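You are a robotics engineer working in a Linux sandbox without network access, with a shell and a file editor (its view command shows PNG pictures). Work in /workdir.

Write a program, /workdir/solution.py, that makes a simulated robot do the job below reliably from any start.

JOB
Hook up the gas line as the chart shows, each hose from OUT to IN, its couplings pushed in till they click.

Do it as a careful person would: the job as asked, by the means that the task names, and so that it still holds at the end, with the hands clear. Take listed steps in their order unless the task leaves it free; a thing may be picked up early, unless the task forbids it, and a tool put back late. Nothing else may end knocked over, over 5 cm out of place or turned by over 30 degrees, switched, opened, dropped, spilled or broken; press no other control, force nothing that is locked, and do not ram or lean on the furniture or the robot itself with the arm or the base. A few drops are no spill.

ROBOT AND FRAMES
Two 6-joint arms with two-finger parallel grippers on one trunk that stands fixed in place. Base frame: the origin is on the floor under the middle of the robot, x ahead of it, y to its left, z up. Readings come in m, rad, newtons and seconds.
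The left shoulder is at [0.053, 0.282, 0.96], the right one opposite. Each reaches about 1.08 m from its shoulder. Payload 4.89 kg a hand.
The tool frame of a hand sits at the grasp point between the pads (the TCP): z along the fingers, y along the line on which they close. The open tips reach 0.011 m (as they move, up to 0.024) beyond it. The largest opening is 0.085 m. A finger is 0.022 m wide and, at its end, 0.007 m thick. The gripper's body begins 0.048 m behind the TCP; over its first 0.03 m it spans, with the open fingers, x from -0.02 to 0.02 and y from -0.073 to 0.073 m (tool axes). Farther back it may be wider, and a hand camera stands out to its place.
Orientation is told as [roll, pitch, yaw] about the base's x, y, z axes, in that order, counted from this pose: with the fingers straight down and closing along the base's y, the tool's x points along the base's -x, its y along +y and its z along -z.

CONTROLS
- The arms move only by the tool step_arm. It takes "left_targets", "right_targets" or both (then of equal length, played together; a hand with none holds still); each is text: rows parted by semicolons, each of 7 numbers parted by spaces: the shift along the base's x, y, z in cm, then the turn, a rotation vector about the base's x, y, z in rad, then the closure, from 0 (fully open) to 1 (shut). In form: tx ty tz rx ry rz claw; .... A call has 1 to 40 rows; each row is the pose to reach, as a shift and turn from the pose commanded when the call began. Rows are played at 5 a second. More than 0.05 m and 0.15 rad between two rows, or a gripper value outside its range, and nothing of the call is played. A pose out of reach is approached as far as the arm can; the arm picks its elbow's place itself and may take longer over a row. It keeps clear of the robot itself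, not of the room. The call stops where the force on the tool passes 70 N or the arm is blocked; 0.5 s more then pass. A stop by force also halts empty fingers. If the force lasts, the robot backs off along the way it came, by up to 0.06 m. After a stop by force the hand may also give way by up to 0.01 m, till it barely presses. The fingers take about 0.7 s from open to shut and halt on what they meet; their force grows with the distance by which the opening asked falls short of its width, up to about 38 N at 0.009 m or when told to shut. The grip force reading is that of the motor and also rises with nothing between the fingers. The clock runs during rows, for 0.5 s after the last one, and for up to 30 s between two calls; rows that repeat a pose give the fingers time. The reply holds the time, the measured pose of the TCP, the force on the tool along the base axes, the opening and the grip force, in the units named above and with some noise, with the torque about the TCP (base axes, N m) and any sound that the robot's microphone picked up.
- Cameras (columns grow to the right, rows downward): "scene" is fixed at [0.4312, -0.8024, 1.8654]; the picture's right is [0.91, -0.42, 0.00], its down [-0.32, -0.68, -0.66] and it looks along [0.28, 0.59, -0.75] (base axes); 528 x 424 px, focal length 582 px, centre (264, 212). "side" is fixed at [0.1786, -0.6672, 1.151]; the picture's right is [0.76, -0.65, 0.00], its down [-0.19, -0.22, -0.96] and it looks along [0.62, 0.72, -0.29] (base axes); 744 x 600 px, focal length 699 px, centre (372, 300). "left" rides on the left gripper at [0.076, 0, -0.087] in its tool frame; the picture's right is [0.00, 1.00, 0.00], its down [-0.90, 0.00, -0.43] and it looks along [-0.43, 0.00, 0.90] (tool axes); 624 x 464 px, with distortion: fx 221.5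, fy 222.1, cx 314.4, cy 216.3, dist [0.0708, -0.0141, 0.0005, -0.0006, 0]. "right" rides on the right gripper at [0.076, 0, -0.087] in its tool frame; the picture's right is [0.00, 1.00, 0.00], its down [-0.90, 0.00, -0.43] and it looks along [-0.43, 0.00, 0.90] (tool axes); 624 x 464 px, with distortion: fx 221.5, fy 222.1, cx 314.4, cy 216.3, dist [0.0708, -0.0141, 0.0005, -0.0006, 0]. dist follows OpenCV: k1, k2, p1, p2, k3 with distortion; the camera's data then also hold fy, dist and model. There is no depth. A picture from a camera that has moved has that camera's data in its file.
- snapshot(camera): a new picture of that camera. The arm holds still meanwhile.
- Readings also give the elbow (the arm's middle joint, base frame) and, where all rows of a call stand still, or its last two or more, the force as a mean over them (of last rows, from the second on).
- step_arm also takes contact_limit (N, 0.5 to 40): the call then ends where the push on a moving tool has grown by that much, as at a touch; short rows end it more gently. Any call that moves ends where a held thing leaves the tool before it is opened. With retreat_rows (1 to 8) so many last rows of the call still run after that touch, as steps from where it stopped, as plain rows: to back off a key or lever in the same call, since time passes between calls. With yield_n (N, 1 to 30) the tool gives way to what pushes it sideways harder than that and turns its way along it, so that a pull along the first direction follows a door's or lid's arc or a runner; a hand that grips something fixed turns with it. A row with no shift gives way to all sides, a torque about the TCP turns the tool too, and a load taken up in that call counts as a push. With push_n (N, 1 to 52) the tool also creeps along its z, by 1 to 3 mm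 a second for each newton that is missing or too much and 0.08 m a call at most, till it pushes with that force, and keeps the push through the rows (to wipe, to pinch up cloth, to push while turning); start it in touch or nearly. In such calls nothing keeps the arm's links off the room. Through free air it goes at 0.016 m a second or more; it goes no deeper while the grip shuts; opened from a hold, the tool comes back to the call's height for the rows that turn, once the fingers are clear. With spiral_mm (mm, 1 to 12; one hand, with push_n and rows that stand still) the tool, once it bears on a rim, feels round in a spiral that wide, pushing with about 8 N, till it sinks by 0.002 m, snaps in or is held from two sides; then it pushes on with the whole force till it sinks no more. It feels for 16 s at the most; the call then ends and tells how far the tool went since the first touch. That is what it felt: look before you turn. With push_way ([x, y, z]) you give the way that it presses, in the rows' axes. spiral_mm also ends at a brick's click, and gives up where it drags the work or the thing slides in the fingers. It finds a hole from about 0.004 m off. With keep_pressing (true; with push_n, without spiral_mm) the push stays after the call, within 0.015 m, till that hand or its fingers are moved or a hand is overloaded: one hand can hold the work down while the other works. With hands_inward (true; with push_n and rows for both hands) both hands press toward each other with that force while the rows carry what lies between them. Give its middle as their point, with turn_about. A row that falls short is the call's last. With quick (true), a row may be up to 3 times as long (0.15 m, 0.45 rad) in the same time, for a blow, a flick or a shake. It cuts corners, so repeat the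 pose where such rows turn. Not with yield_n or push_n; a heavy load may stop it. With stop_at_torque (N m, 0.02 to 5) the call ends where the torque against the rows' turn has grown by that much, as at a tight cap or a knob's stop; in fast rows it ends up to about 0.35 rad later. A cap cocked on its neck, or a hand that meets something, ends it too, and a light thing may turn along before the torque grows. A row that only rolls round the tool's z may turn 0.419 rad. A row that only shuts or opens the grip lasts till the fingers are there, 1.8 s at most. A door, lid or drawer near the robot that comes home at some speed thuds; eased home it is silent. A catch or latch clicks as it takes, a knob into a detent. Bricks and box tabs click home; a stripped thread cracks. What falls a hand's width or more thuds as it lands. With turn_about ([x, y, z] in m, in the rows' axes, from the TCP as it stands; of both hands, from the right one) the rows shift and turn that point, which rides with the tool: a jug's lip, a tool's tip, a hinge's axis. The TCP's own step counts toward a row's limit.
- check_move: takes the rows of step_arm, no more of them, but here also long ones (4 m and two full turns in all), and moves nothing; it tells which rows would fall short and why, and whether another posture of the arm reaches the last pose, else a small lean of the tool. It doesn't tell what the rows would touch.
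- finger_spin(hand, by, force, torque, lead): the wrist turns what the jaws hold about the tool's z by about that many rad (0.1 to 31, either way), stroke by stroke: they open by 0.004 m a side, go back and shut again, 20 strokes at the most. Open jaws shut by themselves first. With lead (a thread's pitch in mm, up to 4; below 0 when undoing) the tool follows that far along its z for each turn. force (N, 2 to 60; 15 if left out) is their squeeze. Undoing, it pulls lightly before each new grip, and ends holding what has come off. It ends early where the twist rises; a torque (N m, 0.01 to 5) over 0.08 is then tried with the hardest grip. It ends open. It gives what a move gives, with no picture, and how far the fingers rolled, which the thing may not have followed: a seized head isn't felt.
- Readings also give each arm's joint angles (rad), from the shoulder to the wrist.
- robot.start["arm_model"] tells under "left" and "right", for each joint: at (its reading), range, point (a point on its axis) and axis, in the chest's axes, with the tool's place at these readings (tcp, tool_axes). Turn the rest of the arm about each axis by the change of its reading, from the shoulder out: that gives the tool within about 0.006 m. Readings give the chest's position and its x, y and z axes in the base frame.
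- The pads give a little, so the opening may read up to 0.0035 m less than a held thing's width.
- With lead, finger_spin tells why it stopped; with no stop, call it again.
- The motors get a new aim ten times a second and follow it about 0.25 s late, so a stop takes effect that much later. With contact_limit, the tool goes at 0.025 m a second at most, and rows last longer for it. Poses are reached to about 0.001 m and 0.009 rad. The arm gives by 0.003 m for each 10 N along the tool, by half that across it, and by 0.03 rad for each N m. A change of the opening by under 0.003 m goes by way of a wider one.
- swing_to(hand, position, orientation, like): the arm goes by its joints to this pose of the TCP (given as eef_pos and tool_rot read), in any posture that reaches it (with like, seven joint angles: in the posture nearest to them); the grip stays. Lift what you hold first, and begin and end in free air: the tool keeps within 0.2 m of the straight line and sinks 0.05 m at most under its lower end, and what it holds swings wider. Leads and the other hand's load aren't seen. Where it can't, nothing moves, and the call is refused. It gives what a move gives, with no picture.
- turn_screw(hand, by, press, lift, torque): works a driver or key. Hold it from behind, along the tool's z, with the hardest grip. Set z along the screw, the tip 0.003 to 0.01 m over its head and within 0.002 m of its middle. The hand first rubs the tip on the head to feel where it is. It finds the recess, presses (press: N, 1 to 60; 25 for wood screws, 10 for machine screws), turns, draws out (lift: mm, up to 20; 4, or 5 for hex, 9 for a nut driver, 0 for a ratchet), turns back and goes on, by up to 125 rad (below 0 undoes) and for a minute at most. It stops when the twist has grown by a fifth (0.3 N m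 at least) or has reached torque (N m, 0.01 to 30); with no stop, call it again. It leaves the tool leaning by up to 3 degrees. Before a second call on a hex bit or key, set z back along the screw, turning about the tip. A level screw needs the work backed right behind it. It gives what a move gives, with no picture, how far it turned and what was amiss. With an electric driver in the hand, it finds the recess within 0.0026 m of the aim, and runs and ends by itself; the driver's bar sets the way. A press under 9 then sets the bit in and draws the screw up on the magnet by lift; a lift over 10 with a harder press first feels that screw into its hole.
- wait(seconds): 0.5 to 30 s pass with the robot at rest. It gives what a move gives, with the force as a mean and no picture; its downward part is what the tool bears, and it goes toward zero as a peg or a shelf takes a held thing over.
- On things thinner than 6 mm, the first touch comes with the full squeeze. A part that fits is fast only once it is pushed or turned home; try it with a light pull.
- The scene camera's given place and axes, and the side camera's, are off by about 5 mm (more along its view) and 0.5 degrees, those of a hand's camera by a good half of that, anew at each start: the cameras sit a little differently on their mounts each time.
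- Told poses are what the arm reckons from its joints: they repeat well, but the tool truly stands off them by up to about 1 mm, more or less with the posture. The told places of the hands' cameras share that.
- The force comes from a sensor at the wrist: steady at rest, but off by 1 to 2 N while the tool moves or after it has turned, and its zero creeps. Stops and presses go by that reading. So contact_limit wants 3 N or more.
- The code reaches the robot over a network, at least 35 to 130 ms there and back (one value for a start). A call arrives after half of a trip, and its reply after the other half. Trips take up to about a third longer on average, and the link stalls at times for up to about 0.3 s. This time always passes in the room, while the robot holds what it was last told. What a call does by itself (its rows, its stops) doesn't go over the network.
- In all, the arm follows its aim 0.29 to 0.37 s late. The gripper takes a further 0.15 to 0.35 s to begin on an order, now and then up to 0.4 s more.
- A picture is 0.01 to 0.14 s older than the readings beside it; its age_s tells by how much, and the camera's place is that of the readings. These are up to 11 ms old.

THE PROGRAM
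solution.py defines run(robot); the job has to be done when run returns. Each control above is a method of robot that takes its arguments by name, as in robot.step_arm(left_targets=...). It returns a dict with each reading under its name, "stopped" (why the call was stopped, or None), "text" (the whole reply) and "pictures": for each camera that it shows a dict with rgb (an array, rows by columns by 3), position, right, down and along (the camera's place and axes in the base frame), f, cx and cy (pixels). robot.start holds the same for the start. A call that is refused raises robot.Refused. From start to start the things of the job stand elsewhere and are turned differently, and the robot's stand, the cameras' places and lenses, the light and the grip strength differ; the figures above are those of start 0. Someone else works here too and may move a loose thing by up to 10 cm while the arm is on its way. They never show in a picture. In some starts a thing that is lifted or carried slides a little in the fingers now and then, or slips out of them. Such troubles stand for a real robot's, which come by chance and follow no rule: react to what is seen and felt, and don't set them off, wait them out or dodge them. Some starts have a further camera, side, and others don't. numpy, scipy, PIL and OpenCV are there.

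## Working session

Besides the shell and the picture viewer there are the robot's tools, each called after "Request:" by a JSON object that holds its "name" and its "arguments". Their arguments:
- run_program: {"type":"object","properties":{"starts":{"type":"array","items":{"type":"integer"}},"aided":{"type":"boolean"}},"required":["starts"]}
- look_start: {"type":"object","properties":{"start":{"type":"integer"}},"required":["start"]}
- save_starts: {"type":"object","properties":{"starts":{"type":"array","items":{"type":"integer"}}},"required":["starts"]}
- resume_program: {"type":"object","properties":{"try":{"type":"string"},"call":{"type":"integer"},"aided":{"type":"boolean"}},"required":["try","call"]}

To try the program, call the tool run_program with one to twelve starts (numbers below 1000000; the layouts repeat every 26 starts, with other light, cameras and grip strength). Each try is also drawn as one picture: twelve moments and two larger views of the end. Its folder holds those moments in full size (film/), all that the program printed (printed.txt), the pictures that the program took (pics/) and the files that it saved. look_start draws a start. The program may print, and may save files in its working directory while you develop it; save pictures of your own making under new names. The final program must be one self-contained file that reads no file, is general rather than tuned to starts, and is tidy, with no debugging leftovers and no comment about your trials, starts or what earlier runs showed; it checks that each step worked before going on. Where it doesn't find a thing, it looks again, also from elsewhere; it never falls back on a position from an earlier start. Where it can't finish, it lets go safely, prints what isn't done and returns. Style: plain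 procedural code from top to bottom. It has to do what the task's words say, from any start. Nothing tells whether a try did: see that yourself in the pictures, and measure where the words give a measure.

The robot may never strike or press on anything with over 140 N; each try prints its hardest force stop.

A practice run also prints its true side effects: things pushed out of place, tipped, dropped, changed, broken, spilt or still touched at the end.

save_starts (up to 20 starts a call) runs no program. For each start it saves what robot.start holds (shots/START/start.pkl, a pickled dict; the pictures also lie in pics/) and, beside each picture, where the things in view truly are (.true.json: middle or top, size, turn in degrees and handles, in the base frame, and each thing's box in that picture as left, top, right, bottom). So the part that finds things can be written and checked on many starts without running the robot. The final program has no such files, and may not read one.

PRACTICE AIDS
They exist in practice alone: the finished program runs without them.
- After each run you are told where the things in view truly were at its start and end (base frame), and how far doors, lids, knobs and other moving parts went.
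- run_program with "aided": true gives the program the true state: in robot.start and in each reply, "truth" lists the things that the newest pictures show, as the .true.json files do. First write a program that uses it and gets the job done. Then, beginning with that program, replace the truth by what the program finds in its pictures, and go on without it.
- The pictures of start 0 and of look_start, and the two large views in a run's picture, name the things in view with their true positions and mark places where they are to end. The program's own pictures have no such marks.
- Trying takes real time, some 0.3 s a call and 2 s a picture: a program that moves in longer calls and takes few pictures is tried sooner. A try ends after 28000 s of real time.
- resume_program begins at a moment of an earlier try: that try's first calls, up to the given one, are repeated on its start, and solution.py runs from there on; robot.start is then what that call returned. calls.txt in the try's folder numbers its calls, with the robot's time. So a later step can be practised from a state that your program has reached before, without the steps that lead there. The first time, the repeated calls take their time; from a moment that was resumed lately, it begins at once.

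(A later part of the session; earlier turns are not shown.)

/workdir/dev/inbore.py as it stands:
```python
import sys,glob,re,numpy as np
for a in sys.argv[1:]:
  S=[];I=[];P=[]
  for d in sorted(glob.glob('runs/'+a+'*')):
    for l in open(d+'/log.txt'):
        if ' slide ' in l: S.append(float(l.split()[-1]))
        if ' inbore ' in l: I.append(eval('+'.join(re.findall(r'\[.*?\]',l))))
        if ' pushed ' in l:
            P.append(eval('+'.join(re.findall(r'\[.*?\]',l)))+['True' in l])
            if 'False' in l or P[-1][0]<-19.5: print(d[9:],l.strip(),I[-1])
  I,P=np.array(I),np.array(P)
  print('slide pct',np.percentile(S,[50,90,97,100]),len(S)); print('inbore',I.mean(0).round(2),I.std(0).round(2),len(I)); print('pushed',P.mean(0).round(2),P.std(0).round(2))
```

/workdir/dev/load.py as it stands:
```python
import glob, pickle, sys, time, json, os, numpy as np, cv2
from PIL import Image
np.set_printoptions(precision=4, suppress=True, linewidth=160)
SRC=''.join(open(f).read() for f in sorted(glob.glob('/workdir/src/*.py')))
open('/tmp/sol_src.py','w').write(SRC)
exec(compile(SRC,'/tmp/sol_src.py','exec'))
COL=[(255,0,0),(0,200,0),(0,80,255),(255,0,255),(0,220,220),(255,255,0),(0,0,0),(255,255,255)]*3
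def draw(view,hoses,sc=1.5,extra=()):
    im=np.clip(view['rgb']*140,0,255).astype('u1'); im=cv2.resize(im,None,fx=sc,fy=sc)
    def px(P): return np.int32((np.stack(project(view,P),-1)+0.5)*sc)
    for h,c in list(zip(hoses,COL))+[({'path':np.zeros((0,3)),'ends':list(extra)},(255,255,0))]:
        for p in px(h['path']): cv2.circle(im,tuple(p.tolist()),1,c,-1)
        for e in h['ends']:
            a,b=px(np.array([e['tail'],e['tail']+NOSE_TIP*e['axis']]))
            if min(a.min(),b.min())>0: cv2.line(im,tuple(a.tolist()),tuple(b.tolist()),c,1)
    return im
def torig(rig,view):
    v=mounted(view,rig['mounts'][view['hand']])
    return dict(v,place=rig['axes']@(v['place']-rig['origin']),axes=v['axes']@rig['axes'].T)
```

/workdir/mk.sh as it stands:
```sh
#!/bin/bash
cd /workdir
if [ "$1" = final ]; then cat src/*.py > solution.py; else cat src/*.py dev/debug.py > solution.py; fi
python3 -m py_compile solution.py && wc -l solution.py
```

```bash
cd /workdir; cat src/40_hoses.py src/50_arms.py
```

```text
# ---------------------------------------------------------------- couplings and hoses

def in_sight(rig, view, points):
    """Which points the view shows, hidden by neither the fingers nor the units."""
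    seen, eye = sample(view, view["hidden"], points, 1.0) < 0.5, view["place"]
    for depth in (0.004, UNIT_DEPTH / 2, UNIT_DEPTH):
        share = (depth - eye[0]) / np.maximum(points[..., 0] - eye[0], 1e-6)
        y, z = [eye[i] + share * (points[..., i] - eye[i]) for i in (1, 2)]
        seen &= ~((points[..., 0] > depth) & (y > rig["row"][0]) & (y < rig["row"][1]) & (z < UNIT_HEIGHT))
    return seen


def grip_point(coupling):
    return coupling["tail"] + GRIP_AT * coupling["axis"]


def shows(rig, view, tails, axes):
    return in_sight(rig, view, tails) & in_sight(rig, view, tails + SLEEVE_TO * axes)


def views_of(rig, views, coupling):
    """The views that show this coupling, nearest first."""
    return sorted((view for view in views if shows(rig, view, coupling["tail"], coupling["axis"])),
                  key=lambda view: np.linalg.norm(view["place"] - coupling["tail"]))


def coupling_match(view, tails, axes, gap):
    """How well couplings at these poses fit a view, 0 to 1; edges are probed a gap to either side."""
    flank = unit(np.cross(axes, tails + GRIP_AT * axes - view["place"]))
    facing = np.cross(axes, flank)

    def probe(name, along, beside=0.0, toward=0.0):
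        along, beside, toward = [np.ravel(a)[None, :, None] for a in np.broadcast_arrays(along, beside, toward)]
        return sample(view, view[name],
                      tails[:, None] + along * axes[:, None] + beside * flank[:, None] + toward * facing[:, None])

    def edge(inner, outer):
        covered = probe("amber", *outer)
        return np.mean((1 - covered) * np.tanh((probe("pale", *inner) - probe("pale", *outer)) / 0.2) + 0.25 * covered, 1)

    body = np.linspace(SLEEVE_FROM + 0.004, SLEEVE_TO - 0.004, 5)
    sides = [edge((body, s * (SLEEVE_RADIUS - gap)), (body, s * (SLEEVE_RADIUS + gap))) for s in (1, -1)]
    rim = ([-0.006, -0.0045, 0.0045, 0.006], [0.0053, 0.0066, 0.0066, 0.0053])
    ends = [edge((at - s * gap, *rim), (at + s * gap, *rim)) for at, s in ((SLEEVE_FROM, -1), (SLEEVE_TO, 1))]
    behind = [-0.003, -0.007, -0.011, -0.016]
    beside_tube = np.maximum(*[probe("amber", behind, s * 0.0045).mean(1) for s in (1, -1)])
    tube = probe("amber", behind).mean(1) * (1 - 0.3 * beside_tube)
    cut = probe("amber", -gap, 0, TUBE_RADIUS)[:, 0] - probe("amber", gap, 0, TUBE_RADIUS)[:, 0]
    terms = np.clip([sides[0], sides[1], 0.5 * (np.maximum(*ends) + np.mean(ends, 0)), tube, cut], 0, 1)
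    return (1 - probe("amber", body).mean(1)) * np.prod(0.03 + terms, 0) ** 0.4


def coupling_score(rig, views, tails, axes, gap=0.003):
    """The match in all views that show a pose, nearer ones counting more, less a little for a raised pose."""
    total, weights = np.zeros(len(tails)), np.full(len(tails), 1e-6)
    for view in views:
        seen = shows(rig, view, tails, axes)
        if seen.any():
            weight = 1 / np.sum((tails[seen] - view["place"]) ** 2, 1)
            total[seen] += weight * coupling_match(view, tails[seen], axes[seen], gap)
            weights[seen] += weight
    raised = np.minimum(tails[:, 2] + GRIP_AT * axes[:, 2] - SLEEVE_RADIUS, 0.01) / 0.01 + 2 * np.abs(axes[:, 2])
    return total / weights * (1 - 0.04 * raised)


def fit_coupling(rig, views, guess, spread, gaps=(0.003, 0.003, 0.002, 0.002, 0.0015, 0.0015)):
    """The pose near a guess that fits best; spread is how far its place, bearing and rise are varied at first."""
    views = views_of(rig, views, guess)[:3]
    best = np.r_[grip_point(guess), bearing(guess["axis"]), np.arcsin(guess["axis"][2])]
    spread = np.array(spread) * ([1] * 5 if len(views) > 1 else [1, 1, 0, 1, 0])
    random = np.random.default_rng(0)
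    for gap in gaps:
        poses = best + np.vstack([np.zeros(5), random.normal(size=(300, 5))]) * spread
        if spread[2] > 0:
            poses[1::3, 2], poses[1::3, 4] = SLEEVE_RADIUS, 0.0
            poses[:, 2] = np.maximum(poses[:, 2], SLEEVE_RADIUS + 0.014 * np.abs(np.sin(poses[:, 4])))
        axes = heading(poses[:, 3], poses[:, 4])
        best = poses[np.argmax(coupling_score(rig, views, poses[:, :3] - GRIP_AT * axes, axes, gap))]
        spread *= 0.6
    axis = heading(best[3], best[4])
    tail = best[:3] - GRIP_AT * axis
    return {"tail": tail, "axis": axis, "port": None, "score": coupling_score(rig, views, tail[None], axis[None])[0]}


def amber_volume(rig, views):
    """For cells over the bench, how surely a tube runs through them."""
    corner = np.array([BENCH_FRONT - 0.10, rig["row"][0] - 0.42, TUBE_RADIUS])
    shape = np.int32(np.array([0.68, rig["row"][1] + 0.42 - corner[1], 0.088]) / CELL)
    floor = corner + np.moveaxis(np.indices((*shape[:2], 1)), 0, -1)[:, :, 0] * CELL
    logs, weights = np.zeros((2, shape[2], *shape[:2]), np.float32)
    for view in views:
        tube = cv2.GaussianBlur(view["amber"], (0, 0), 0.9)
        tube /= np.maximum(cv2.dilate(tube, np.ones((7, 7))), 0.6)
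        layers = np.dstack([np.log(0.02 + tube), 1 - view["hidden"]])
        nearness = np.float32(in_sight(rig, view, floor) / np.linalg.norm(floor - view["place"], axis=-1))
        for level in range(shape[2]):
            plane = np.c_[[0, CELL[1], 0], [CELL[0], 0, 0], corner + level * CELL * UP - view["place"]]
            cut = cv2.warpPerspective(layers, view["lens"] @ view["axes"] @ plane, (shape[1], shape[0]),
                                      flags=cv2.INTER_LINEAR | cv2.WARP_INVERSE_MAP)
            weight = nearness * (cut[..., 1] > 0.99)
            logs[level] += weight * cut[..., 0]
            weights[level] += weight
    amber = np.where(weights > 0, np.exp(logs / np.maximum(weights, 1e-6)), UNSEEN)
    return {"corner": corner, "amber": np.moveaxis(amber, 0, 2), "shown": np.moveaxis(weights > 0, 0, 2)}


def amber_at(volume, points):
    index = np.rint((points - volume["corner"]) / CELL).astype(int)
    index[..., 2] = np.maximum(index[..., 2], 0)
    inside = np.all((index >= 0) & (index < volume["amber"].shape), -1)
    amber = np.where(inside, volume["amber"][tuple(np.moveaxis(index * inside[..., None], -1, 0))], 0.1)
    return np.where(points[..., 0] < BENCH_FRONT, np.maximum(amber, UNSEEN), amber)


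def paint_volume(volume, points, levels, change):
    """Change the cells over these points, up to so many levels."""
    index = np.clip(np.rint((points - volume["corner"]) / CELL).astype(int), 0, np.array(volume["amber"].shape) - 1)
    cells = index[..., 0], index[..., 1], slice(levels)
    volume["amber"][cells] = change(volume["amber"][cells])


def seated(rig, port):
    """The coupling that is home in this port."""
    return {"tail": rig["ports"][port] - SLEEVE_TO * INWARD, "axis": INWARD, "port": port, "score": 0.8}


def partner_of(rig, port):
    """The port at the other end of this one's link."""
    return next(sum(link) - port for link in rig["links"] if port in link)


def find_couplings(rig, views, volume, known):
    """Further couplings, where a tube ends in a pale sleeve; only two views together can show a raised one."""
    cells = np.argwhere((volume["amber"] > 0.45) & volume["shown"])
    flat = cells[:, 2] == 1
    raised = np.isin(cells[:, 2], (3, 5, 7, 9, 11))
    guesses = [np.zeros((0, 6))]
    for yaw, pitch in itertools.product(np.arange(36) * np.pi / 18, (0.0, -0.35, 0.25)):
        axis = heading(yaw, pitch)
        places = volume["corner"] + cells[raised | (flat & (pitch == 0))] * CELL + 0.001 * UP
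        places = places[(places[:, 2] + SLEEVE_TO * axis[2] > 0.005) & (amber_at(volume, places + 0.006 * axis) < 0.6)]
        along = amber_at(volume, places[:, None] + np.outer([-0.005, -0.010, 0.006, 0.014, 0.024], axis))
        places = places[along[:, :2].min(1) - along[:, 2:].mean(1) > 0.4]
        guesses.append(np.c_[places + 0.001 * axis, np.tile(axis, (len(places), 1))])
    tails, axes = np.hsplit(np.vstack(guesses), 2)
    sure = (tails[:, 2] < SLEEVE_RADIUS + 0.002) | (sum(np.int32(shows(rig, view, tails, axes)) for view in views) > 1)
    tails, axes = tails[sure], axes[sure]
    scores = coupling_score(rig, views, tails, axes)

    def same_as(coupling, points):
        offsets = points - grip_point(coupling)
        lines = [unit(grip_point(coupling) - view["place"]) for view in views if in_sight(rig, view, coupling["tail"])]
        return np.any([np.linalg.norm(offsets, axis=-1) < 0.014]
                      + [np.linalg.norm(np.cross(offsets, line), axis=-1) < 0.008 for line in lines], 0)

    for coupling in known:
        scores[same_as(coupling, tails + GRIP_AT * axes)] = 0
    found = []
    for _ in range(2 * len(rig["ports"]) - len(known)):
        if not np.any(scores > 0.15):
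            break
        k = np.argmax(scores)
        guess = {"tail": tails[k], "axis": axes[k]}
        fit = fit_coupling(rig, views, guess, [0.002, 0.002, 0.003, 0.1, 0.12])
        for coupling in (guess, fit):
            scores[same_as(coupling, tails + GRIP_AT * axes)] = 0
        if fit["score"] > 0.3 and not any(same_as(other, grip_point(fit)) for other in known + found):
            found.append(fit)
    return found


def trace(volume, end):
    """Follow the tube from a coupling's tail by a beam search; gives whole-length paths and their costs."""
    turns = np.array(list(itertools.product([-0.6, -0.4, -0.23, -0.1, 0, 0.1, 0.23, 0.4, 0.6], [-0.2, 0, 0.2])))
    count = round(TUBE_LENGTH / TRACE_STEP)
    paths, ways = np.tile(end["tail"], (2, 1, 1)), np.tile(-end["axis"], (2, 1))
    costs, bends = np.zeros(2), np.array([1.0, -1.0])
    for k in range(count):
        sideways = unit(np.cross(UP, ways))[:, None]
        new_ways = unit(ways[:, None] + turns[:, :1] * sideways + turns[:, 1:] * np.cross(ways[:, None], sideways))
        lowest = np.maximum((TUBE_RADIUS - paths[:, -1, 2:]) / TRACE_STEP, -0.6)
        new_ways = heading(bearing(new_ways), np.arcsin(np.clip(new_ways[..., 2], lowest, 0.6)))
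        places = paths[:, -1, None] + TRACE_STEP * new_ways
        amber = amber_at(volume, places) * amber_at(volume, (places + paths[:, -1, None]) / 2)
        at_rest = TRACE_STEP / BEND_RADIUS * (abs(k + 0.5 - count / 2) * TRACE_STEP < np.pi / 2 * BEND_RADIUS)
        strain = (turns[:, 0] - at_rest * bends[:, None]) ** 2 + turns[:, 1] ** 2
        total = (costs[:, None] - 0.5 * np.log(amber) + 4.0 * strain + 3.0 * (places[..., 2] - TUBE_RADIUS)).ravel()
        order = np.argsort(total)[:4000]
        parent, child = np.divmod(order, len(turns))
        state = np.c_[places[parent, child] / [0.004, 0.004, 0.006], bearing(new_ways[parent, child]) / 0.25, bends[parent]]
        first = np.sort(np.unique(np.int64(np.rint(state)) @ 1000 ** np.arange(5), return_index=True)[1])[:500]
        parent, child = parent[first], child[first]
        paths = np.concatenate([paths[parent], places[parent, child][:, None]], 1)
        ways, costs, bends = new_ways[parent, child], total[order[first]], bends[parent]
    return paths, costs


def join(paths, costs, end):
    """The cost and the path of the trace that best arrives at this coupling."""
    miss = paths[:, -1] - end["tail"]
    along = miss @ end["axis"]
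    aside = np.linalg.norm((miss - along[:, None] * end["axis"]) * [1, 1, 0.5], axis=1)
    askew = np.linalg.norm(unit(paths[:, -1] - paths[:, -2]) - end["axis"], axis=1)
    total = costs + (along / 0.012) ** 2 + (aside / 0.006) ** 2 + 3 * askew ** 2
    return total.min(), paths[np.argmin(total)]


def pair_up(rig, volume, ends):
    """The hoses that best pair these couplings, each with the margin by which it beats any pairing without it.

    When all couplings are in sight, two that are left over make a hose even if their tube can't be followed.
    """
    traces = [trace(volume, end) for end in ends]
    clear = [end["score"] > CLEAR_SCORE for end in ends]
    finished = {port for link in rig["links"] if set(link) <= rig["latched"] for port in link}
    pairs = {}
    for i, j in itertools.combinations(range(len(ends)), 2):
        (cost, path, a, b), back = sorted([(*join(*traces[a], ends[b]), a, b) for a, b in ((i, j), (j, i))], key=lambda way: way[0])
        cost += min(back[0] - cost, 6.0) / 2
        ports = {ends[i]["port"], ends[j]["port"]}
        allowed = any(ports == set(link) for link in rig["links"]) or (None in ports and not ports & finished)
        left_over = clear[i] and clear[j] and sum(clear) == len(rig["ports"])
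        if allowed and (cost < WORST_TRACE or left_over or ports <= finished):
            doubt = sum(40 * max(0.7 - ends[k]["score"], 0) for k in (i, j))
            pairs[i, j] = {"ends": [ends[a], ends[b]], "path": path, "cost": min(cost, WORST_TRACE) + doubt}
    plans = [()]
    for pair in pairs:
        plans += [plan + (pair,) for plan in plans if len(plan) < len(rig["links"]) and not set(pair) & set(sum(plan, ()))]
    worth = np.array([sum(WORST_TRACE + 10 - pairs[pair]["cost"] for pair in plan) for plan in plans])
    return [dict(pairs[pair], margin=worth.max() - max(w for w, plan in zip(worth, plans) if pair not in plan))
            for pair in plans[np.argmax(worth)]]


def find_hoses(rig, volume, ends):
    """The hoses of these couplings; a path starts at its hose's first end, and the other end may be a guess."""
    for end in (end for end in ends if end["score"] > CLEAR_SCORE):
        under = grid(grip_point(end), end["axis"], np.cross(UP, end["axis"]), 0.022, 0.011, 0.001)
        paint_volume(volume, under, 2, lambda amber: np.maximum(amber, 0.4))
    hoses = [dict(hose, shown=amber_at(volume, hose["path"]) > 0.45) for hose in pair_up(rig, volume, ends)]
    for hose in (hose for hose in hoses if hose["cost"] < WORST_TRACE):
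        for a, b in zip(hose["path"], hose["path"][1:]):
            around = grid((a + b) / 2, unit(b - a), np.cross(UP, unit(b - a)), 0.006, 0.007, 0.001)
            paint_volume(volume, around, None, lambda amber: np.minimum(amber, UNSEEN))
    unpaired = [end for end in ends if not any(end is other for hose in hoses for other in hose["ends"])]
    for end in sorted(unpaired, key=lambda end: (end["port"] is None, -end["score"]))[:len(rig["ports"]) - 2 * len(hoses)]:
        paths, costs = trace(volume, end)
        guess = {"tail": paths[0, -1], "axis": unit(paths[0, -1] - paths[0, -2]), "port": None, "score": 0.0}
        hoses.append({"ends": [end, guess], "path": paths[0], "cost": costs[0], "margin": 0.0,
                      "shown": amber_at(volume, paths[0]) > 0.45})
    return hoses


# ---------------------------------------------------------------- moving and looking

def tool_axes(yaw, lean):
    """The axes (as columns) of a tool that points down, its fingertips leaning toward the bearing yaw."""
    return Rotation.from_euler("yz", [-lean, yaw]).as_matrix() @ DOWN


def measured(rig, hand):
    """The tool's pose as last read, and its axes."""
    reading = rig["reading"]
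    axes = rig["axes"] @ Rotation.from_euler("xyz", reading[hand + "_tool_rot"]).as_matrix() @ DOWN
    angles = reading[hand + "_joint angles"]
    rough_yaw = SIDE[hand] * (angles[-1] - angles[0])
    yaw = rough_yaw + wrap(bearing(axes[:, 1]) - np.pi / 2 - rough_yaw)
    lean = np.arctan2(axes[:, 2] @ heading(yaw), -axes[2, 2])
    return np.r_[rig["axes"] @ (reading[hand + "_eef_pos"] - rig["origin"]), yaw, lean], axes


def changed(pose, **values):
    return np.array([values.get(name, old) for name, old in zip(("x", "y", "z", "yaw", "lean"), pose)])


def between(poses, step, turn):
    """The way through these poses in steps no longer than given, without the first pose."""
    way = []
    for a, b in zip(poses, poses[1:]):
        count = int(max(np.linalg.norm(b[:3] - a[:3]) / step, np.linalg.norm(b[3:] - a[3:]) / turn)) + 1
        way += list(np.linspace(a, b, count + 1)[1:])
    return way


def closure(gap):
    return np.interp(gap, [0.0, 0.025, 0.0345, 0.059, OPENING], [1.0, 0.7, 0.6, 0.3, 0.0])


def rows(rig, hand, poses, gap):
    """The rows that take the hand through these poses, with its fingers this far apart."""
    start, axes = measured(rig, hand)
    table, turn = [], np.zeros(3)
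    for pose in poses:
        short = Rotation.from_matrix(tool_axes(*pose[3:]) @ axes.T).as_rotvec()
        long = short - 2 * np.pi * unit(short)
        turn = short if np.linalg.norm(short - turn) <= np.linalg.norm(long - turn) else long
        table.append(np.r_[100 * (pose[:3] - start[:3]) @ rig["axes"], turn @ rig["axes"], closure(gap)])
    return table


def still(gap, count):
    return [np.r_[np.zeros(6), closure(gap)]] * count


def targets(tables):
    return {hand + "_targets": "; ".join(" ".join(f"{value:.5f}" for value in row) for row in table)
            for hand, table in tables.items()}


def listen(rig, reply):
    """Keep the sounds that a reply tells of, and hand it on."""
    for line in reply["text"].splitlines():
        if line.startswith("heard"):
            rig["heard"] += re.findall("snap|pop", line)
    return reply


def play(rig, tables, **options):
    """One call of step_arm; says whether it ran to its end."""
    rig["reading"] = listen(rig, rig["robot"].step_arm(**targets(tables), **options))
    return not rig["reading"]["stopped"]


def move(rig, paths, gap, step=0.045, **options):
    """Take each hand along its path; says whether all arrived."""
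    ways = {hand: between([measured(rig, hand)[0], *path], step, 0.14) for hand, path in paths.items()}
    count = max(map(len, ways.values()))
    ways = {hand: way + way[-1:] * (count + 1 - len(way)) for hand, way in ways.items()}
    while count >= 0:
        turned = np.max([np.abs(np.array(way)[:, 3] - measured(rig, hand)[0][3]) for hand, way in ways.items()], 0)
        length = min(40, np.argmax(np.r_[turned, np.inf] > 2.9))
        if not play(rig, {hand: rows(rig, hand, way[:length], gap) for hand, way in ways.items()}, **options):
            return False
        ways, count = {hand: way[length:] for hand, way in ways.items()}, count - length
    return all(np.all(np.abs(measured(rig, hand)[0] - path[-1]) < [0.004] * 3 + [0.04] * 2)
               for hand, path in paths.items())


def set_fingers(rig, hand, gap):
    """Open or shut the fingers where they are; gives the opening that results."""
    play(rig, {hand: still(gap, 5)})
    return rig["reading"][hand + "_width"]


def in_reach(rig, hand, path):
    way = between([measured(rig, hand)[0], *path], 0.3, 1.0)
    reply = listen(rig, rig["robot"].check_move(**targets({hand: rows(rig, hand, way, OPENING)})))
    return "fall short" not in reply["text"]


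def in_rig_frame(rig, view):
    view = mounted(view, rig["mounts"][view["hand"]])
    return dict(view, place=rig["axes"] @ (view["place"] - rig["origin"]), axes=view["axes"] @ rig["axes"].T)


def look(rig, hand):
    reply = listen(rig, rig["robot"].snapshot(camera=hand))
    return in_rig_frame(rig, make_view(reply["pictures"][hand], hand))


def look_from(rig, poses, offset=(0.0, 0.0, 0.0)):
    """Both hands' views from these poses of the left hand and their mirror images."""
    views = []
    for pose in poses:
        paths = {hand: [pose * [1, SIDE[hand], 1, SIDE[hand], 1] + np.r_[offset, 0, 0]] for hand in HANDS}
        move(rig, paths, OPENING) or move(rig, paths, OPENING)
        views += [look(rig, hand) for hand in HANDS]
    return views


def study_rig(rig):
    """Find the ports, set the rig's frame and the cameras' mounts by them, and read the chart."""
    for shift in VIEW_SHIFTS:
        views = look_from(rig, [FRONT_VIEW + shift * [1, 1, 1, 1, -1]])
        places = first_ports(views)
        if places is None:
            continue
        views += look_from(rig, PORT_VIEWS + shift / 3, places.mean(0) - PORT_HEIGHT * UP)
        mounts, places, error = calibrate(views, places)
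        views = [mounted(view, mounts[view["hand"]]) for view in views]
        units = read_units(views, places) if error < 0.5 else None
        chart = units and read_chart(views[:2], units, places)
        if not chart:
            continue
        inward, across = row_axes(places)
        origin, axes = places.mean(0) - PORT_HEIGHT * UP, np.array([inward, -across, UP])
        ports, tiles = (places - origin) @ axes.T, (chart[1] - origin) @ axes.T
        middles = [np.mean([ports[u[label], 1] for label in ("IN", "OUT") if label in u]) for u in units]
        right, left = min(middles) - UNIT_WIDTH / 2, max(middles) + UNIT_WIDTH / 2
        solids = [((0, right, 0), (UNIT_DEPTH, left, UNIT_HEIGHT)),
                  ((0.018, right + 0.012, 0), (UNIT_DEPTH, left - 0.012, VESSEL_TOP)),
                  (tiles.min(0) * [1, 1, 0] - [0.04, 0.07, 0], tiles.max(0) + [0.06, 0.07, 0.12])]
        rig.update(origin=origin, axes=axes, mounts=mounts, ports=ports, links=chart[0], row=(right, left), solids=solids)
        return True
    return False


def read_bench(rig, views):
    """The hoses that these views show, from the couplings seated in ports and the loose ones."""
    known = [seated(rig, port) for port in sorted(rig["latched"])]
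    volume = amber_volume(rig, views)
    return find_hoses(rig, volume, known + find_couplings(rig, views, volume, known))


def is_sure(hose):
    return hose["margin"] > SURE_MARGIN


def loose_ends(hose):
    return [end for end in hose["ends"] if end["port"] is None]


def looks_seated(rig, views, port):
    """Whether the port shows a coupling home in it; None if no view shows the port."""
    coupling = seated(rig, port)
    if not views_of(rig, views, coupling):
        return None
    return bool(fit_coupling(rig, views, coupling, [0.001, 0.001, 0, 0.02, 0], (0.003,))["score"] > 0.25)


def unfinished(rig):
    return [link for link in rig["links"] if not set(link) <= rig["latched"]]


def count_open(hoses):
    """How many hoses with a loose end are made out for sure."""
    return sum(is_sure(hose) and bool(loose_ends(hose)) for hose in hoses)


def survey(rig):
    """Look over the bench, and again from elsewhere till all is made out; gives the hoses of the best look.

    A latched port counts as open again if it looks empty in every look, or in one after a coupling was heard to pop.
    """
    looks, doubted = [], set(rig["latched"])
    for number, shift in enumerate(np.roll(VIEW_SHIFTS, -rig["idle"], 0)[:3]):
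        views, popped = look_from(rig, BENCH_VIEWS + shift), "pop" in rig["heard"]
        seen = {port: looks_seated(rig, views, port) for port in doubted}
        empty = {port for port in doubted if seen[port] is False}
        if empty and (popped or number == 2):
            rig["latched"] -= empty
            looks, empty = [], set()
        doubted = empty | {port for port in doubted if seen[port] is None and popped}
        looks.append(read_bench(rig, views))
        if not doubted and count_open(looks[-1]) >= len(unfinished(rig)):
            break
    rig["heard"] = []
    return max(reversed(looks), key=count_open)
```

```bash
cd /workdir; cat dev/debug.py; cat dev/judge.py; cat dev/ed.py; ls runs | tail -40; ls dev
```

```text
# ======== development hooks
import pickle, time as _time
_LOG = []
def _r(a, n=3):
    return np.round(np.asarray(a, float), n).tolist()
def _say(rig, *a):
    print('%.0f' % rig['reading']['time'], *a, file=open('log.txt', 'a'))
def _state(rig):
    return pickle.loads(pickle.dumps({k: v for k, v in rig.items() if k not in ('robot', 'reading', 'raw')}))
_look = look
def look(rig, hand):
    reply = listen(rig, rig["robot"].snapshot(camera=hand))
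    pic = reply["pictures"][hand]
    rig.setdefault('raw', []).append((hand, pic, reply.get('truth')))
    return in_rig_frame(rig, make_view(pic, hand))
def _keep(rig, kind, count, **kw):
    _LOG.append(1)
    pickle.dump(dict(kind=kind, time=rig['reading']['time'], rig=_state(rig), raw=rig['raw'][-count:], **kw), open('d%02d_%s.pkl' % (len(_LOG), kind), 'wb'))
_read_bench = read_bench
def read_bench(rig, views):
    hoses = _read_bench(rig, views)
    _keep(rig, 'survey', len(views), hoses=hoses)
    _say(rig, 'd%d' % len(_LOG), 'survey', sorted(rig['latched']), ' '.join('<%s c%.0f m%.0f>' % (' '.join(str(e['port']) if e['port'] is not None else '(%.0f,%.0f,%.0f|%.1f|%.1f)' % (*(grip_point(e) * 1000), bearing(e['axis']), e['score']) for e in h['ends']), h['cost'], h['margin']) for h in hoses if any(e['port'] is None for e in h['ends']) or h['cost'] > 25))
    return hoses
_choose = choose
def choose(rig, hoses):
    plan = _choose(rig, hoses)
    _say(rig, '  plan', plan and (plan['port'], plan['hand'], _r(plan['handle']['point']), _r(plan['handle']['yaw'], 2), plan['handle']['radius'], 'SHIFT %s' % _r(plan['way'][-1]) if 'way' in plan else 'plug %s' % (plan['stretch'] and round(float(plan['stretch'][1] - rig['ports'][plan['port'], 1]), 2))), [(s[2], round(float(trouble(rig, hoses, *s)), 1)) for s in list_steps(rig, hoses)])
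    return plan
_look_closer = look_closer
def look_closer(rig, hand, handle):
    new = _look_closer(rig, hand, handle)
    _keep(rig, 'close', 1, handle=handle, new=new)
    _say(rig, '  d%d close' % len(_LOG), new and (_r(1000 * (new['point'] - handle['point']), 1), _r(new['point'][2] * 1000, 1), new['end'] and (_r(new['end']['axis'][2], 2), _r(new['end']['score'], 2))))
    return new
_play = play
def play(rig, tables, **options):
    ok = _play(rig, tables, **options)
    notes = [l for l in rig['reading']['text'].splitlines() if l.startswith(('heard', 'stopped')) or 'first touch' in l or 'short' in l]
    if len(tables) == 1 and len(list(tables.values())[0]) == 3 and not options:
        rig['pulled'] = rig['reading'][list(tables)[0] + '_wrist_force'][0]
    if notes or 'push_n' in options:
        h = list(tables)[0]
        _say(rig, '    ', list(options), _r(measured(rig, h)[0]), _r(rig['reading'][h + '_wrist_force'], 1), rig['reading'][h + '_width'], [n.replace('; the commanded pose is now the measured one', '').replace('it sank and bears again, or is held from two sides', 'sank')[-90:] for n in notes])
    return ok
def _wrap(name):
    f = globals()[name]
    def g(rig, hand, *a, **k):
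        out = f(rig, hand, *a, **k)
        if not out or name in ('push_home', 'feel_in'):
            _say(rig, '  ', name, bool(out), _r(measured(rig, hand)[0]), _r(rig['reading'][hand + '_wrist_force'], 1), rig['reading'][hand + '_width'])
        return out
    globals()[name] = g
for _n in ('take', 'feel_in', 'push_home', 'plug', 'shift_hose', 'set_down'):
    _wrap(_n)
_move = move
def move(rig, paths, gap, **k):
    ok = _move(rig, paths, gap, **k)
    if not ok and not rig['reading']['stopped']:
        _say(rig, '    missed', {h: _r(measured(rig, h)[0] - p[-1]) for h, p in paths.items()})
    return ok

_in_reach = in_reach
def in_reach(rig, hand, path):
    ok = _in_reach(rig, hand, path)
    if not ok:
        way = between([measured(rig, hand)[0], *path], 0.3, 1.0)
        t = rig["robot"].check_move(**targets({hand: rows(rig, hand, way, OPENING)}))["text"]
        m = re.search(r'row (\d+)', t[t.find('fall short') - 40:] if t.find('fall short') > 40 else t)
        _say(rig, '    unreach', hand, _r(path[2], 2), m and _r(way[min(int(m.group(1)), len(way)) - 1], 2), t[t.find('fall short') + 10:][:110].replace('\n', ' '))
    return ok

_slide_since = slide_since
def slide_since(rig, hand, first, end):
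    out = _slide_since(rig, hand, first, end)
    _say(rig, '    slide %.1f' % (1000 * out))
    return out
_push_home = push_home
def push_home(rig, hand, port, held):
    here, axes = measured(rig, hand)
    _say(rig, '    inbore', hand, port, _r(1000 * (here[:3] + axes @ held - rig['ports'][port]), 1), _r(here[3:]))
    out = _push_home(rig, hand, port, held)
    here, axes = measured(rig, hand)
    _say(rig, '    pushed', out, _r(1000 * (here[:3] + axes @ held - rig['ports'][port]), 1), _r(here[3:]))
    return out
# judge.py run-prefix...: short account of each try from its log
import sys,glob,re,os
for a in sys.argv[1:]:
    for d in sorted(glob.glob('runs/'+a+'*'),key=lambda d:int(d.split('start')[1])):
        if not os.path.exists(d+'/log.txt'): continue
        L=open(d+'/log.txt').read().splitlines()
        c=lambda k:sum(k in l for l in L)
        seq=''.join((('s' if 'SHIFT' in l else ' ')+re.search(r'plan \((\d)',l).group(1) if 'plan (' in l else ' ?' if 'plan None' in l else '!t' if 'take False' in l else '!p' if 'plug False' in l else '!h' if 'push_home False' in l else '!f' if 'feel_in False' in l else '(slid%s)'%l.split()[-1] if ' slide ' in l and float(l.split()[-1])>2 else '(LOST)' if 'left the tool' in l else '!s' if 'shift_hose False' in l else '*POP' if 'pop' in l else '') for l in L).replace('s',' s').replace('! s','!s')
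        print(os.path.basename(d),L[-1].split()[0]+'s','surveys',c('survey'),'|',seq,'|',open(d+'/printed.txt').read().strip().splitlines()[-1:][0][:40] if open(d+'/printed.txt').read().strip() else '')
def sub(f,a,b,n=1):
    s=open(f).read(); assert s.count(a)>=1,(f,a); open(f,'w').write(s.replace(a,b,n))
def between(f,a,b,new):
    s=open(f).read(); i=s.index(a); j=s.index(b,i) if b else len(s); open(f,'w').write(s[:i]+new+s[j:])
014_start1
014_start14
014_start16
014_start24
014_start25
014_start4
014_start5
014_start6
014_start7
014_start9
015_start5
016_start106
016_start112
016_start114
016_start115
016_start116
016_start117
016_start119
016_start121
016_start123
016_start124
016_start125
016_start127
017_start121
018_start121
019_start121
020_start121
021_start121
022_start121
022_start123
022_start130
022_start131
022_start133
022_start135
022_start137
022_start146
022_start148
022_start152
022_start154
022_start5
ba0.py
base.py
cam.py
debug.py
e1.py
e2.py
e3.py
e4.py
e5.py
e6.py
ed.py
exp1.py
inbore.py
judge.py
landing.py
load.py
mkexp.py
mkresume.py
mont.py
peek.py
pushes.py
show.py
showclose.py
t2.py
t3.py
t_bench.py
t_close.py
t_col.py
t_find.py
t_hose.py
t_plan.py
t_plan2.py
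t_ports.py
t_seat.py
```

```bash
cd /workdir; python3 dev/judge.py 022; cut -c1-260 runs/022_start135/log.txt | grep -v -E "slide|inbore|pushed|feel_in True|push_home True|push_n|contact_limit" | head -90
```

```text
022_start5 865s surveys 33 |  2 6 4 s1 s1 s1 s1 s1 s1 s1 s1 3 0 1 7 5( slid5.0)!p 5 | The gas line is hooked up as the chart s
022_start121 477s surveys 11 |  4(LOST)!p 1 4 3( slid2.5)( slid2.4) 0 s2 6 2 7 5 | The gas line is hooked up as the chart s
022_start123 394s surveys 9 |  6 2( slid3.4)( slid2.5) 5 7 4( slid3.1)( slid2.7) 1 3( slid3.8)( slid3.7) 0 | The gas line is hooked up as the chart s
022_start130 391s surveys 9 |  4( slid2.2)( slid2.2) 1 6 2 5 7 3 0 | The gas line is hooked up as the chart s
022_start131 480s surveys 11 |  4( slid2.4) 1 3 0 s2 2 6( slid2.2) 5 s7 7 | The gas line is hooked up as the chart s
022_start133 464s surveys 11 |  4 1 3 0 s6 s2 6 2 5 7 | The gas line is hooked up as the chart s
022_start135 734s surveys 28 |  6( slid2.9)( slid2.5) 2 4 s1 s1 s1 s1 s1 s1 1 3 0 7 5 | The gas line is hooked up as the chart s
022_start137 541s surveys 13 |  4( slid4.1)!p 1 4 3 0( slid8.6)!p 0( slid4.2)!p 0 s2 6 2 5 7 | The gas line is hooked up as the chart s
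022_start146 438s surveys 10 |  4 1 3 0 s2 6 2 5 7 | The gas line is hooked up as the chart s
022_start148 570s surveys 12 |  6 2 4 1 7!f!h!h!p 5 7 s3 s3 3 0 | The gas line is hooked up as the chart s
022_start152 525s surveys 12 |  4 1 6 2 5 7 3( slid2.6)( slid4.7)( slid4.7)!p s3 s3 3 0 | The gas line is hooked up as the chart s
022_start154 448s surveys 10 |  4 1 3 0 s2 6 2 5 7 | The gas line is hooked up as the chart s
18 d1 survey [] <(-237,1,8|1.6|1.0) (-141,4,8|1.6|1.0) c9 m46> <(-57,406,9|0.5|1.0) (-11,323,8|0.5|1.0) c9 m46> <(-170,102,8|-1.1|0.9) (-89,152,8|-1.0|0.9) c8 m47> <(72,-416,9|0.1|1.0) (82,-315,3|0.2|0.0) c12 m0>
27 d2 survey [] <(59,-321,9|0.1|0.9) (71,-416,8|0.1|1.0) c9 m46> <(-58,406,9|0.5|1.0) (-11,323,8|0.4|0.9) c10 m41> <(-140,4,8|1.6|0.9) (-237,1,8|1.6|1.0) c9 m46> <(-88,152,8|-1.1|0.8) (-170,102,8|-1.1|0.9) c9 m41>
27   plan (6, 'right', [-0.14, 0.004, 0.008], 1.59, 0.008, 'plug 0.02') [(5, 1.1), (7, 4.3), (6, 0.4), (2, 0.4), (1, 3.8), (4, 1.3), (0, 5.6), (3, 5.2)]
37   d3 close ([-0.7, 1.3, 0.0], 8.0, (0.0, 1.03))
71     missed {'right': [-0.007, 0.0, 0.001, 0.0, -0.014]}
76     missed {'right': [0.006, 0.0, 0.0, 0.001, 0.019]}
82 d4 survey [6] <6 (-175,-63,8|1.0|1.0) c13 m42> <(-58,406,8|0.5|1.0) (-11,323,8|0.4|1.0) c8 m47> <(-89,152,8|-1.0|0.9) (-170,102,8|-1.1|0.9) c9 m46> <(72,-415,9|0.2|1.0) (81,-321,3|0.1|0.0) c11 m0>
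92 d5 survey [6] <6 (-175,-64,8|1.0|0.9) c13 m42> <(59,-321,9|0.1|0.9) (71,-417,8|0.1|1.0) c9 m46> <(-58,406,8|0.5|1.0) (-11,324,10|0.5|0.9) c9 m46> <(-89,153,8|-1.0|0.8) (-171,102,8|-1.1|0.9) c9 m46>
92   plan (2, 'left', [-0.175, -0.064, 0.008], 1.0, 0.008, 'plug None') [(2, -8.0), (5, 3.7), (7, 5.2), (1, 0.5), (4, 0.0), (0, 5.2), (3, 4.7)]
98   d6 close ([-0.5, 1.5, 0.0], 8.0, (0.0, 1.05))
123     missed {'left': [-0.005, -0.001, 0.001, 0.003, -0.011]}
127     missed {'left': [0.005, 0.001, 0.0, -0.001, 0.01]}
134 d7 survey [2, 6] <(-57,406,9|0.5|1.0) (-11,323,8|0.4|1.0) c8 m47> <(-170,102,8|-1.1|0.9) (-88,153,8|-1.0|0.9) c8 m47> <(72,-416,9|0.1|1.0) (76,-318,3|0.2|0.0) c12 m0>
144 d8 survey [2, 6] <(60,-321,9|0.1|0.9) (71,-417,8|0.1|1.0) c9 m46> <(-11,323,8|0.4|0.9) (-57,406,8|0.5|1.0) c10 m45> <(-89,152,8|-1.0|0.8) (-171,102,8|-1.1|0.9) c9 m46>
144   plan (4, 'left', [-0.171, 0.102, 0.008], -1.07, 0.008, 'plug 0.02') [(5, 0.0), (7, 1.8), (1, 1.1), (4, 0.0), (3, 4.7), (0, 5.2)]
152   d9 close ([0.9, 0.7, 0.0], 8.0, (0.0, 1.05))
186     missed {'left': [-0.005, -0.0, 0.001, -0.0, -0.01]}
191     missed {'left': [0.005, -0.0, -0.0, 0.001, 0.011]}
197 d10 survey [2, 4, 6] <4 (-91,119,8|0.4|0.9) c13 m31> <(-114,268,8|1.0|1.0) (-68,231,8|1.2|0.9) c10 m45> <(72,-415,9|0.1|1.0) (83,-321,3|0.1|0.0) c12 m0> <(-82,99,37|-3.1|0.3) (-158,-31,22|-2.8|0.0) c65 m0>
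207 d11 survey [2, 4, 6] <4 (-91,118,8|0.4|0.9) c11 m44> <(59,-321,9|0.1|0.9) (71,-417,8|0.1|1.0) c10 m45> <(-114,268,8|1.0|0.8) (-68,231,8|1.2|0.8) c11 m44>
207   plan (1, 'left', [-0.191, 0.075, 0.003], 0.61, 0.003, 'SHIFT [-0.241, -0.0, 0.024, 0.606, 0.0]') [(1, -8.0), (5, 0.0), (7, 1.8), (0, 2.3), (3, 1.1)]
213   d12 close ([-0.6, 0.8, 0.0], 3.0, None)
237 d13 survey [2, 4, 6] <4 (-151,61,9|0.6|0.9) c14 m41> <(-164,189,8|0.9|1.0) (-123,161,8|1.1|1.0) c10 m45> <(72,-416,9|0.2|1.0) (82,-321,3|0.1|0.0) c11 m0>
246 d14 survey [2, 4, 6] <4 (-150,61,8|0.6|0.9) c12 m43> <(59,-321,9|0.1|0.9) (71,-416,8|0.1|1.0) c9 m46> <(-164,189,8|0.9|0.9) (-123,161,8|1.1|0.9) c11 m44>
246   plan (1, 'right', [-0.244, -0.036, 0.003], 1.54, 0.003, 'SHIFT [-0.169, 0.114, 0.024, 1.542, 0.0]') [(1, -7.3), (5, 0.0), (7, 2.6), (0, 3.7), (3, 3.6)]
256   d15 close ([1.7, -0.0, 0.0], 3.0, None)
281 d16 survey [2, 4, 6] <4 (-103,218,8|1.0|0.9) c13 m42> <(-156,327,9|1.2|1.0) (-130,317,9|1.7|1.0) c9 m46> <(72,-416,9|0.1|1.0) (83,-321,3|0.1|0.0) c12 m0>
292 d17 survey [2, 4, 6] <4 (-103,219,8|1.0|0.9) c11 m44> <(-130,317,8|1.7|1.0) (-156,327,8|1.2|1.0) c10 m45> <(59,-321,9|0.1|0.9) (72,-417,8|0.1|1.0) c9 m46>
292   plan (1, 'left', [-0.203, 0.07, 0.003], 1.45, 0.003, 'SHIFT [-0.153, 0.045, 0.024, 1.454, 0.0]') [(1, -6.6), (5, 0.0), (7, 1.7), (3, 4.9), (0, 7.1)]
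299   d18 close ([-0.8, 0.1, 0.0], 3.0, None)
323 d19 survey [2, 4, 6] <4 (-93,174,8|0.8|0.9) c12 m43> <(-119,278,8|1.7|1.0) (-163,301,8|1.4|1.0) c9 m46> <(72,-416,9|0.2|1.0) (82,-322,3|0.1|0.0) c11 m0>
332 d20 survey [2, 4, 6] <4 (-94,174,8|0.8|0.9) c11 m44> <(59,-321,9|0.1|0.9) (71,-417,8|0.1|1.0) c9 m46> <(-164,302,8|1.4|0.9) (-119,278,8|1.7|0.9) c9 m46>
332   plan (1, 'left', [-0.208, 0.013, 0.003], -1.16, 0.003, 'SHIFT [-0.158, 0.038, 0.024, -1.155, 0.0]') [(1, -5.9), (5, 0.0), (7, 1.8), (0, 3.4), (3, 1.3)]
340   d21 close ([0.9, 0.4, 0.0], 3.0, None)
364 d22 survey [2, 4, 6] <4 (-64,176,8|0.7|1.0) c12 m43> <(-104,297,8|1.8|1.0) (-167,296,8|1.6|1.0) c9 m46> <(72,-415,9|0.2|1.0) (83,-322,3|0.1|0.0) c13 m0>
374 d23 survey [2, 4, 6] <4 (-64,176,8|0.7|0.9) c12 m43> <(59,-321,9|0.1|0.9) (71,-417,8|0.1|1.0) c10 m45> <(-104,297,8|1.8|0.9) (-168,297,8|1.6|1.0) c10 m45>
374   plan (1, 'left', [-0.186, 0.006, 0.003], -0.88, 0.003, 'SHIFT [-0.086, 0.031, 0.024, -0.876, 0.0]') [(1, -5.2), (5, 0.0), (7, 1.8), (3, 1.7), (0, 3.9)]
381   d24 close ([0.5, 0.4, 0.0], 3.0, None)
407 d25 survey [2, 4, 6] <4 (-63,163,8|0.7|0.9) c18 m37> <(-165,287,8|1.6|1.0) (-103,283,9|1.8|1.0) c10 m45> <(72,-415,9|0.1|1.0) (82,-322,3|0.0|0.0) c12 m0>
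416 d26 survey [2, 4, 6] <4 (-63,162,8|0.7|0.9) c20 m16> <(60,-321,9|0.1|0.9) (72,-416,8|0.2|1.0) c9 m46> <(-103,283,8|1.8|0.9) (-165,288,8|1.6|0.9) c10 m45>
416   plan (1, 'left', [-0.186, 0.004, 0.038], -0.92, 0.003, 'SHIFT [-0.136, 0.029, 0.024, -0.917, 0.0]') [(1, -4.5), (5, 0.0), (7, 1.8), (3, 1.6), (0, 2.8)]
424   d27 close ([1.4, 1.0, 0.0], 38.2, None)
448 d28 survey [2, 4, 6] <4 (-55,175,8|0.7|1.0) c19 m14> <(-102,272,8|1.7|0.9) (-165,272,9|1.5|1.0) c9 m46> <(72,-416,9|0.1|1.0) (83,-323,3|0.0|0.0) c12 m0> <(-32,102,42|0.1|0.3) (-70,164,3|0.7|0.0) c53 m0>
458 d29 survey [2, 4, 6] <4 (-55,175,8|0.7|0.9) c21 m34> <(59,-321,9|0.1|0.9) (71,-416,8|0.1|1.0) c9 m46> <(-103,272,10|1.7|0.8) (-166,273,8|1.5|0.9) c8 m47>
458   plan (1, 'left', [-0.055, 0.175, 0.008], 0.68, 0.008, 'plug None') [(1, -3.8), (5, 0.0), (7, 1.9), (3, 1.7), (0, 3.4)]
464   d30 close ([1.2, 1.6, 0.0], 8.0, (0.0, 1.02))
491     missed {'left': [-0.004, -0.0, 0.0, 0.007, -0.013]}
496     missed {'left': [0.005, 0.001, -0.0, 0.001, 0.007]}
503 d31 survey [1, 2, 4, 6] <(-101,272,8|1.7|1.0) (-166,273,9|1.5|1.0) c9 m46> <(72,-415,9|0.2|1.0) (81,-319,3|0.1|0.0) c11 m0>
514 d32 survey [1, 2, 4, 6] <4 1 c45 m10> <(60,-321,9|0.1|0.9) (72,-417,8|0.1|1.0) c9 m46> <(-167,274,8|1.5|1.0) (-102,272,12|1.7|0.8) c10 m45>
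514   plan (3, 'left', [-0.102, 0.272, 0.012], 1.69, 0.008, 'plug 0.1') [(5, 0.0), (7, 1.7), (0, 2.2), (3, 0.1)]
520   d33 close ([0.7, 0.2, -3.8], 8.0, (0.0, 1.04))
562 d34 survey [1, 2, 3, 4, 6] <3 (-159,-10,11|-1.4|1.0) c20 m35> <(72,-416,9|0.2|1.0) (82,-319,3|0.1|0.0) c12 m0>
572 d35 survey [1, 2, 3, 4, 6] <3 (-159,-10,11|-1.4|0.9) c19 m36> <(59,-322,9|0.1|0.9) (71,-416,8|0.1|1.0) c9 m46>
572   plan (0, 'left', [-0.159, -0.01, 0.011], -1.42, 0.008, 'plug None') [(0, -8.0), (5, 0.0), (7, 1.7)]
582   d36 close ([1.1, -0.6, 0.8], 11.6, (-0.2, 0.99))
626 d37 survey [0, 1, 2, 3, 4, 6] <1 4 c45 m10> <(72,-415,9|0.2|1.0) (82,-322,3|0.1|0.0) c12 m0> <(-32,102,41|0.1|0.3) (-31,-237,-2|-1.0|0.0) c58 m0>
636 d38 survey [0, 1, 2, 3, 4, 6] <0 3 c45 m10> <4 1 c45 m10> <(60,-321,9|0.1|0.9) (72,-417,8|0.1|1.0) c10 m45>
636   plan (7, 'right', [0.072, -0.417, 0.008], 0.13, 0.008, 'plug 0.02') [(5, 0.0), (7, 1.8)]
643   d39 close ([0.9, 2.5, 0.0], 8.0, (0.0, 1.05))
678     missed {'right': [-0.006, -0.0, 0.001, -0.001, -0.015]}
683     missed {'right': [0.005, 0.0, 0.0, -0.0, 0.014]}
689 d40 survey [0, 1, 2, 3, 4, 6, 7] <0 3 c45 m10> <1 4 c45 m10> <7 (-166,-113,8|1.0|0.9) c12 m43>
689   plan (5, 'right', [-0.166, -0.113, 0.008], 0.96, 0.008, 'plug None') [(5, -8.0)]
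697   d41 close ([0.1, 1.3, -0.3], 8.0, (0.0, 1.04))
723     missed {'right': [-0.006, 0.0, 0.001, 0.001, -0.017]}
728     missed {'right': [0.005, -0.0, 0.0, -0.001, 0.012]}
734 d42 survey [0, 1, 2, 3, 4, 5, 6, 7] <0 3 c45 m10> <1 4 c45 m10>
```

```bash
cd /workdir; cat dev/show.py dev/t_bench.py dev/mkresume.py; ls runs/022_start135 | head -80; python3 dev/inbore.py 022 | tail -30
```

```text
exec(open('dev/load.py').read())
# show.py rundir [ids]: top-down mosaics of the surveys with the traced hoses
def topdown(D,res=0.002,over=True):
    rig=D['rig']; views=[torig(rig,make_view(p,h)) for h,p,t in D['raw']]
    xs=np.arange(0.17,-0.33,-res); ys=np.arange(0.56,-0.56,-res)
    P=np.stack(np.broadcast_arrays(xs[:,None],ys[None,:],0.006),-1)
    best=np.full(P.shape[:2],9.); im=np.zeros(P.shape)
    for v in views:
        d=np.linalg.norm(P-v['place'],axis=-1)+3*(sample(v,v['hidden'],P,1.0)>0.5)
        m=d<best; im[m]=sample(v,v['rgb'],P)[m]; best=np.minimum(best,d)
    im=np.clip(im*150,0,255).astype('u1')
    px=lambda p:(int(round((0.56-p[1])/res)),int(round((0.17-p[0])/res)))
    if over:
      for h,c in zip(D['hoses'],COL):
        for p in h['path'][::2]: cv2.circle(im,px(p),0 if res>0.0015 else 1,c,-1)
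        for e in h['ends']: cv2.line(im,px(e['tail']),px(e['tail']+NOSE_TIP*e['axis']),c,1)
    return im
if __name__=='__main__':
    ims=[]
    for a in sys.argv[1:]:
        d,_,ids=a.partition(':')
        for f in sorted(glob.glob('runs/'+d+'/d*_survey.pkl')):
            k=int(os.path.basename(f)[1:].split('_')[0])
            if ids=='last':
                if f!=sorted(glob.glob('runs/'+d+'/d*_survey.pkl'))[-1]: continue
            elif ids and str(k) not in ids.split(','): continue
            im=topdown(pickle.load(open(f,'rb'))); cv2.putText(im,'%s d%d'%(d[4:],k),(3,14),0,0.5,(255,255,0),1); ims.append(im)
    n=3 if len(ims)>4 else 2
    ims+=[ims[0]*0]*(-len(ims)%n)
    Image.fromarray(np.vstack([np.hstack(ims[i:i+n]) for i in range(0,len(ims),n)])).save('v/a.png')
exec(open('dev/load.py').read())
exec(open('dev/show.py').read().split("if __name__")[0].split("\n",1)[1])
def in_reach(rig,hand,path): return all(np.hypot(p[0]+0.869-0.053,p[1]-0.282*SIDE[hand])<0.945 for p in path)
ims=[]
for a in sys.argv[1:]:
    d,k=a.split(':'); f=sorted(glob.glob('runs/%s/d*_survey.pkl'%d))[-1] if k=='last' else 'runs/%s/d%02d_survey.pkl'%(d,int(k))
    D=pickle.load(open(f,'rb')); rig=D['rig']; rig['setbacks']=[]; rig['idle']=0; views=[torig(rig,make_view(p,h)) for h,p,t in D['raw']]
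    D['hoses']=hoses=read_bench(rig,views); plan=choose(rig,hoses)
    print(a,' '.join('<%s c%.0f m%.0f>' % (' '.join(str(e['port']) if e['port'] is not None else '(%.0f,%.0f,%.0f|%.1f|%.1f)' % (*(grip_point(e) * 1000), bearing(e['axis']), e['score']) for e in h['ends']), h['cost'], h['margin']) for h in hoses))
    print('   ',plan and (plan['port'],plan['hand'],plan['handle']['point'].round(3),plan['way'][-1].round(2) if 'way' in plan else 'plug'))
    im=topdown(D); cv2.putText(im,a,(3,14),0,0.5,(255,255,0),1); ims.append(im)
n=3 if len(ims)>4 else 2; ims+=[ims[0]*0]*(-len(ims)%n)
Image.fromarray(np.vstack([np.hstack(ims[i:i+n]) for i in range(0,len(ims),n)])).save('v/a.png')
# mkresume.py run:survey-id -> solution.py that goes on from that survey's state; prints the call to resume from
import sys,pickle,base64,os,re
d,k=sys.argv[1].split(':'); D=pickle.load(open('runs/%s/d%02d_survey.pkl'%(d,int(k)),'rb'))
os.system('./mk.sh')
rig=D['rig']; rig.setdefault('idle',0); rig['idle']=0
open('solution.py','a').write('''
def run(robot):
    import base64
    rig = pickle.loads(base64.b64decode(%r))
    rig.update(robot=robot, reading=robot.wait(seconds=0.5), heard=[])
    hook_up(rig)
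    print('unfinished', unfinished(rig))
'''%base64.b64encode(pickle.dumps(rig)))
print(D['time'])
for l in open('runs/%s/calls.txt'%d):
    m=re.findall(r'(\d+\.\d+)',l)
    if m and abs(float(m[0])-D['time'])<1.5: print(l[:100].rstrip())
calls.txt
d01_survey.pkl
d02_survey.pkl
d03_close.pkl
d04_survey.pkl
d05_survey.pkl
d06_close.pkl
d07_survey.pkl
d08_survey.pkl
d09_close.pkl
d10_survey.pkl
d11_survey.pkl
d12_close.pkl
d13_survey.pkl
d14_survey.pkl
d15_close.pkl
d16_survey.pkl
d17_survey.pkl
d18_close.pkl
d19_survey.pkl
d20_survey.pkl
d21_close.pkl
d22_survey.pkl
d23_survey.pkl
d24_close.pkl
d25_survey.pkl
d26_survey.pkl
d27_close.pkl
d28_survey.pkl
d29_survey.pkl
d30_close.pkl
d31_survey.pkl
d32_survey.pkl
d33_close.pkl
d34_survey.pkl
d35_survey.pkl
d36_close.pkl
d37_survey.pkl
d38_survey.pkl
d39_close.pkl
d40_survey.pkl
d41_close.pkl
d42_survey.pkl
film
film.png
log.txt
pics
printed.txt
solution.py
start135 71     pushed True [-19.8, 1.5, 1.0] [0.0, 0.242] [-24.1, 1.5, 0.9, -0.007, 0.242]
start148 208     pushed True [-19.8, 1.1, 0.9] [0.003, 0.279] [-23.5, 0.8, 1.4, 0.012, 0.267]
start148 290     pushed False [-30.2, 1.7, 0.1] [-0.002, 0.244] [-29.3, 0.9, 3.3, -0.001, 0.163]
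start148 292     pushed False [-30.2, 1.9, -0.2] [-0.001, 0.236] [-30.2, 1.7, 0.1, -0.002, 0.244]
start5 650     pushed True [-19.8, 0.5, 0.6] [-0.002, 0.295] [-23.8, 0.9, 1.6, -0.01, 0.271]
slide pct [0.4  2.2  3.89 8.6 ] 191
inbore [-22.48   0.03   0.76   0.     0.27] [1.42 0.84 0.84 0.01 0.02] 86
pushed [-18.68   0.02   0.73   0.     0.27   0.98] [1.88 0.71 0.26 0.   0.02 0.15]
```

```bash
cd /workdir; python3 dev/show.py 022_start135:2,8,11,14,29,42
```

```text
(no output)
```

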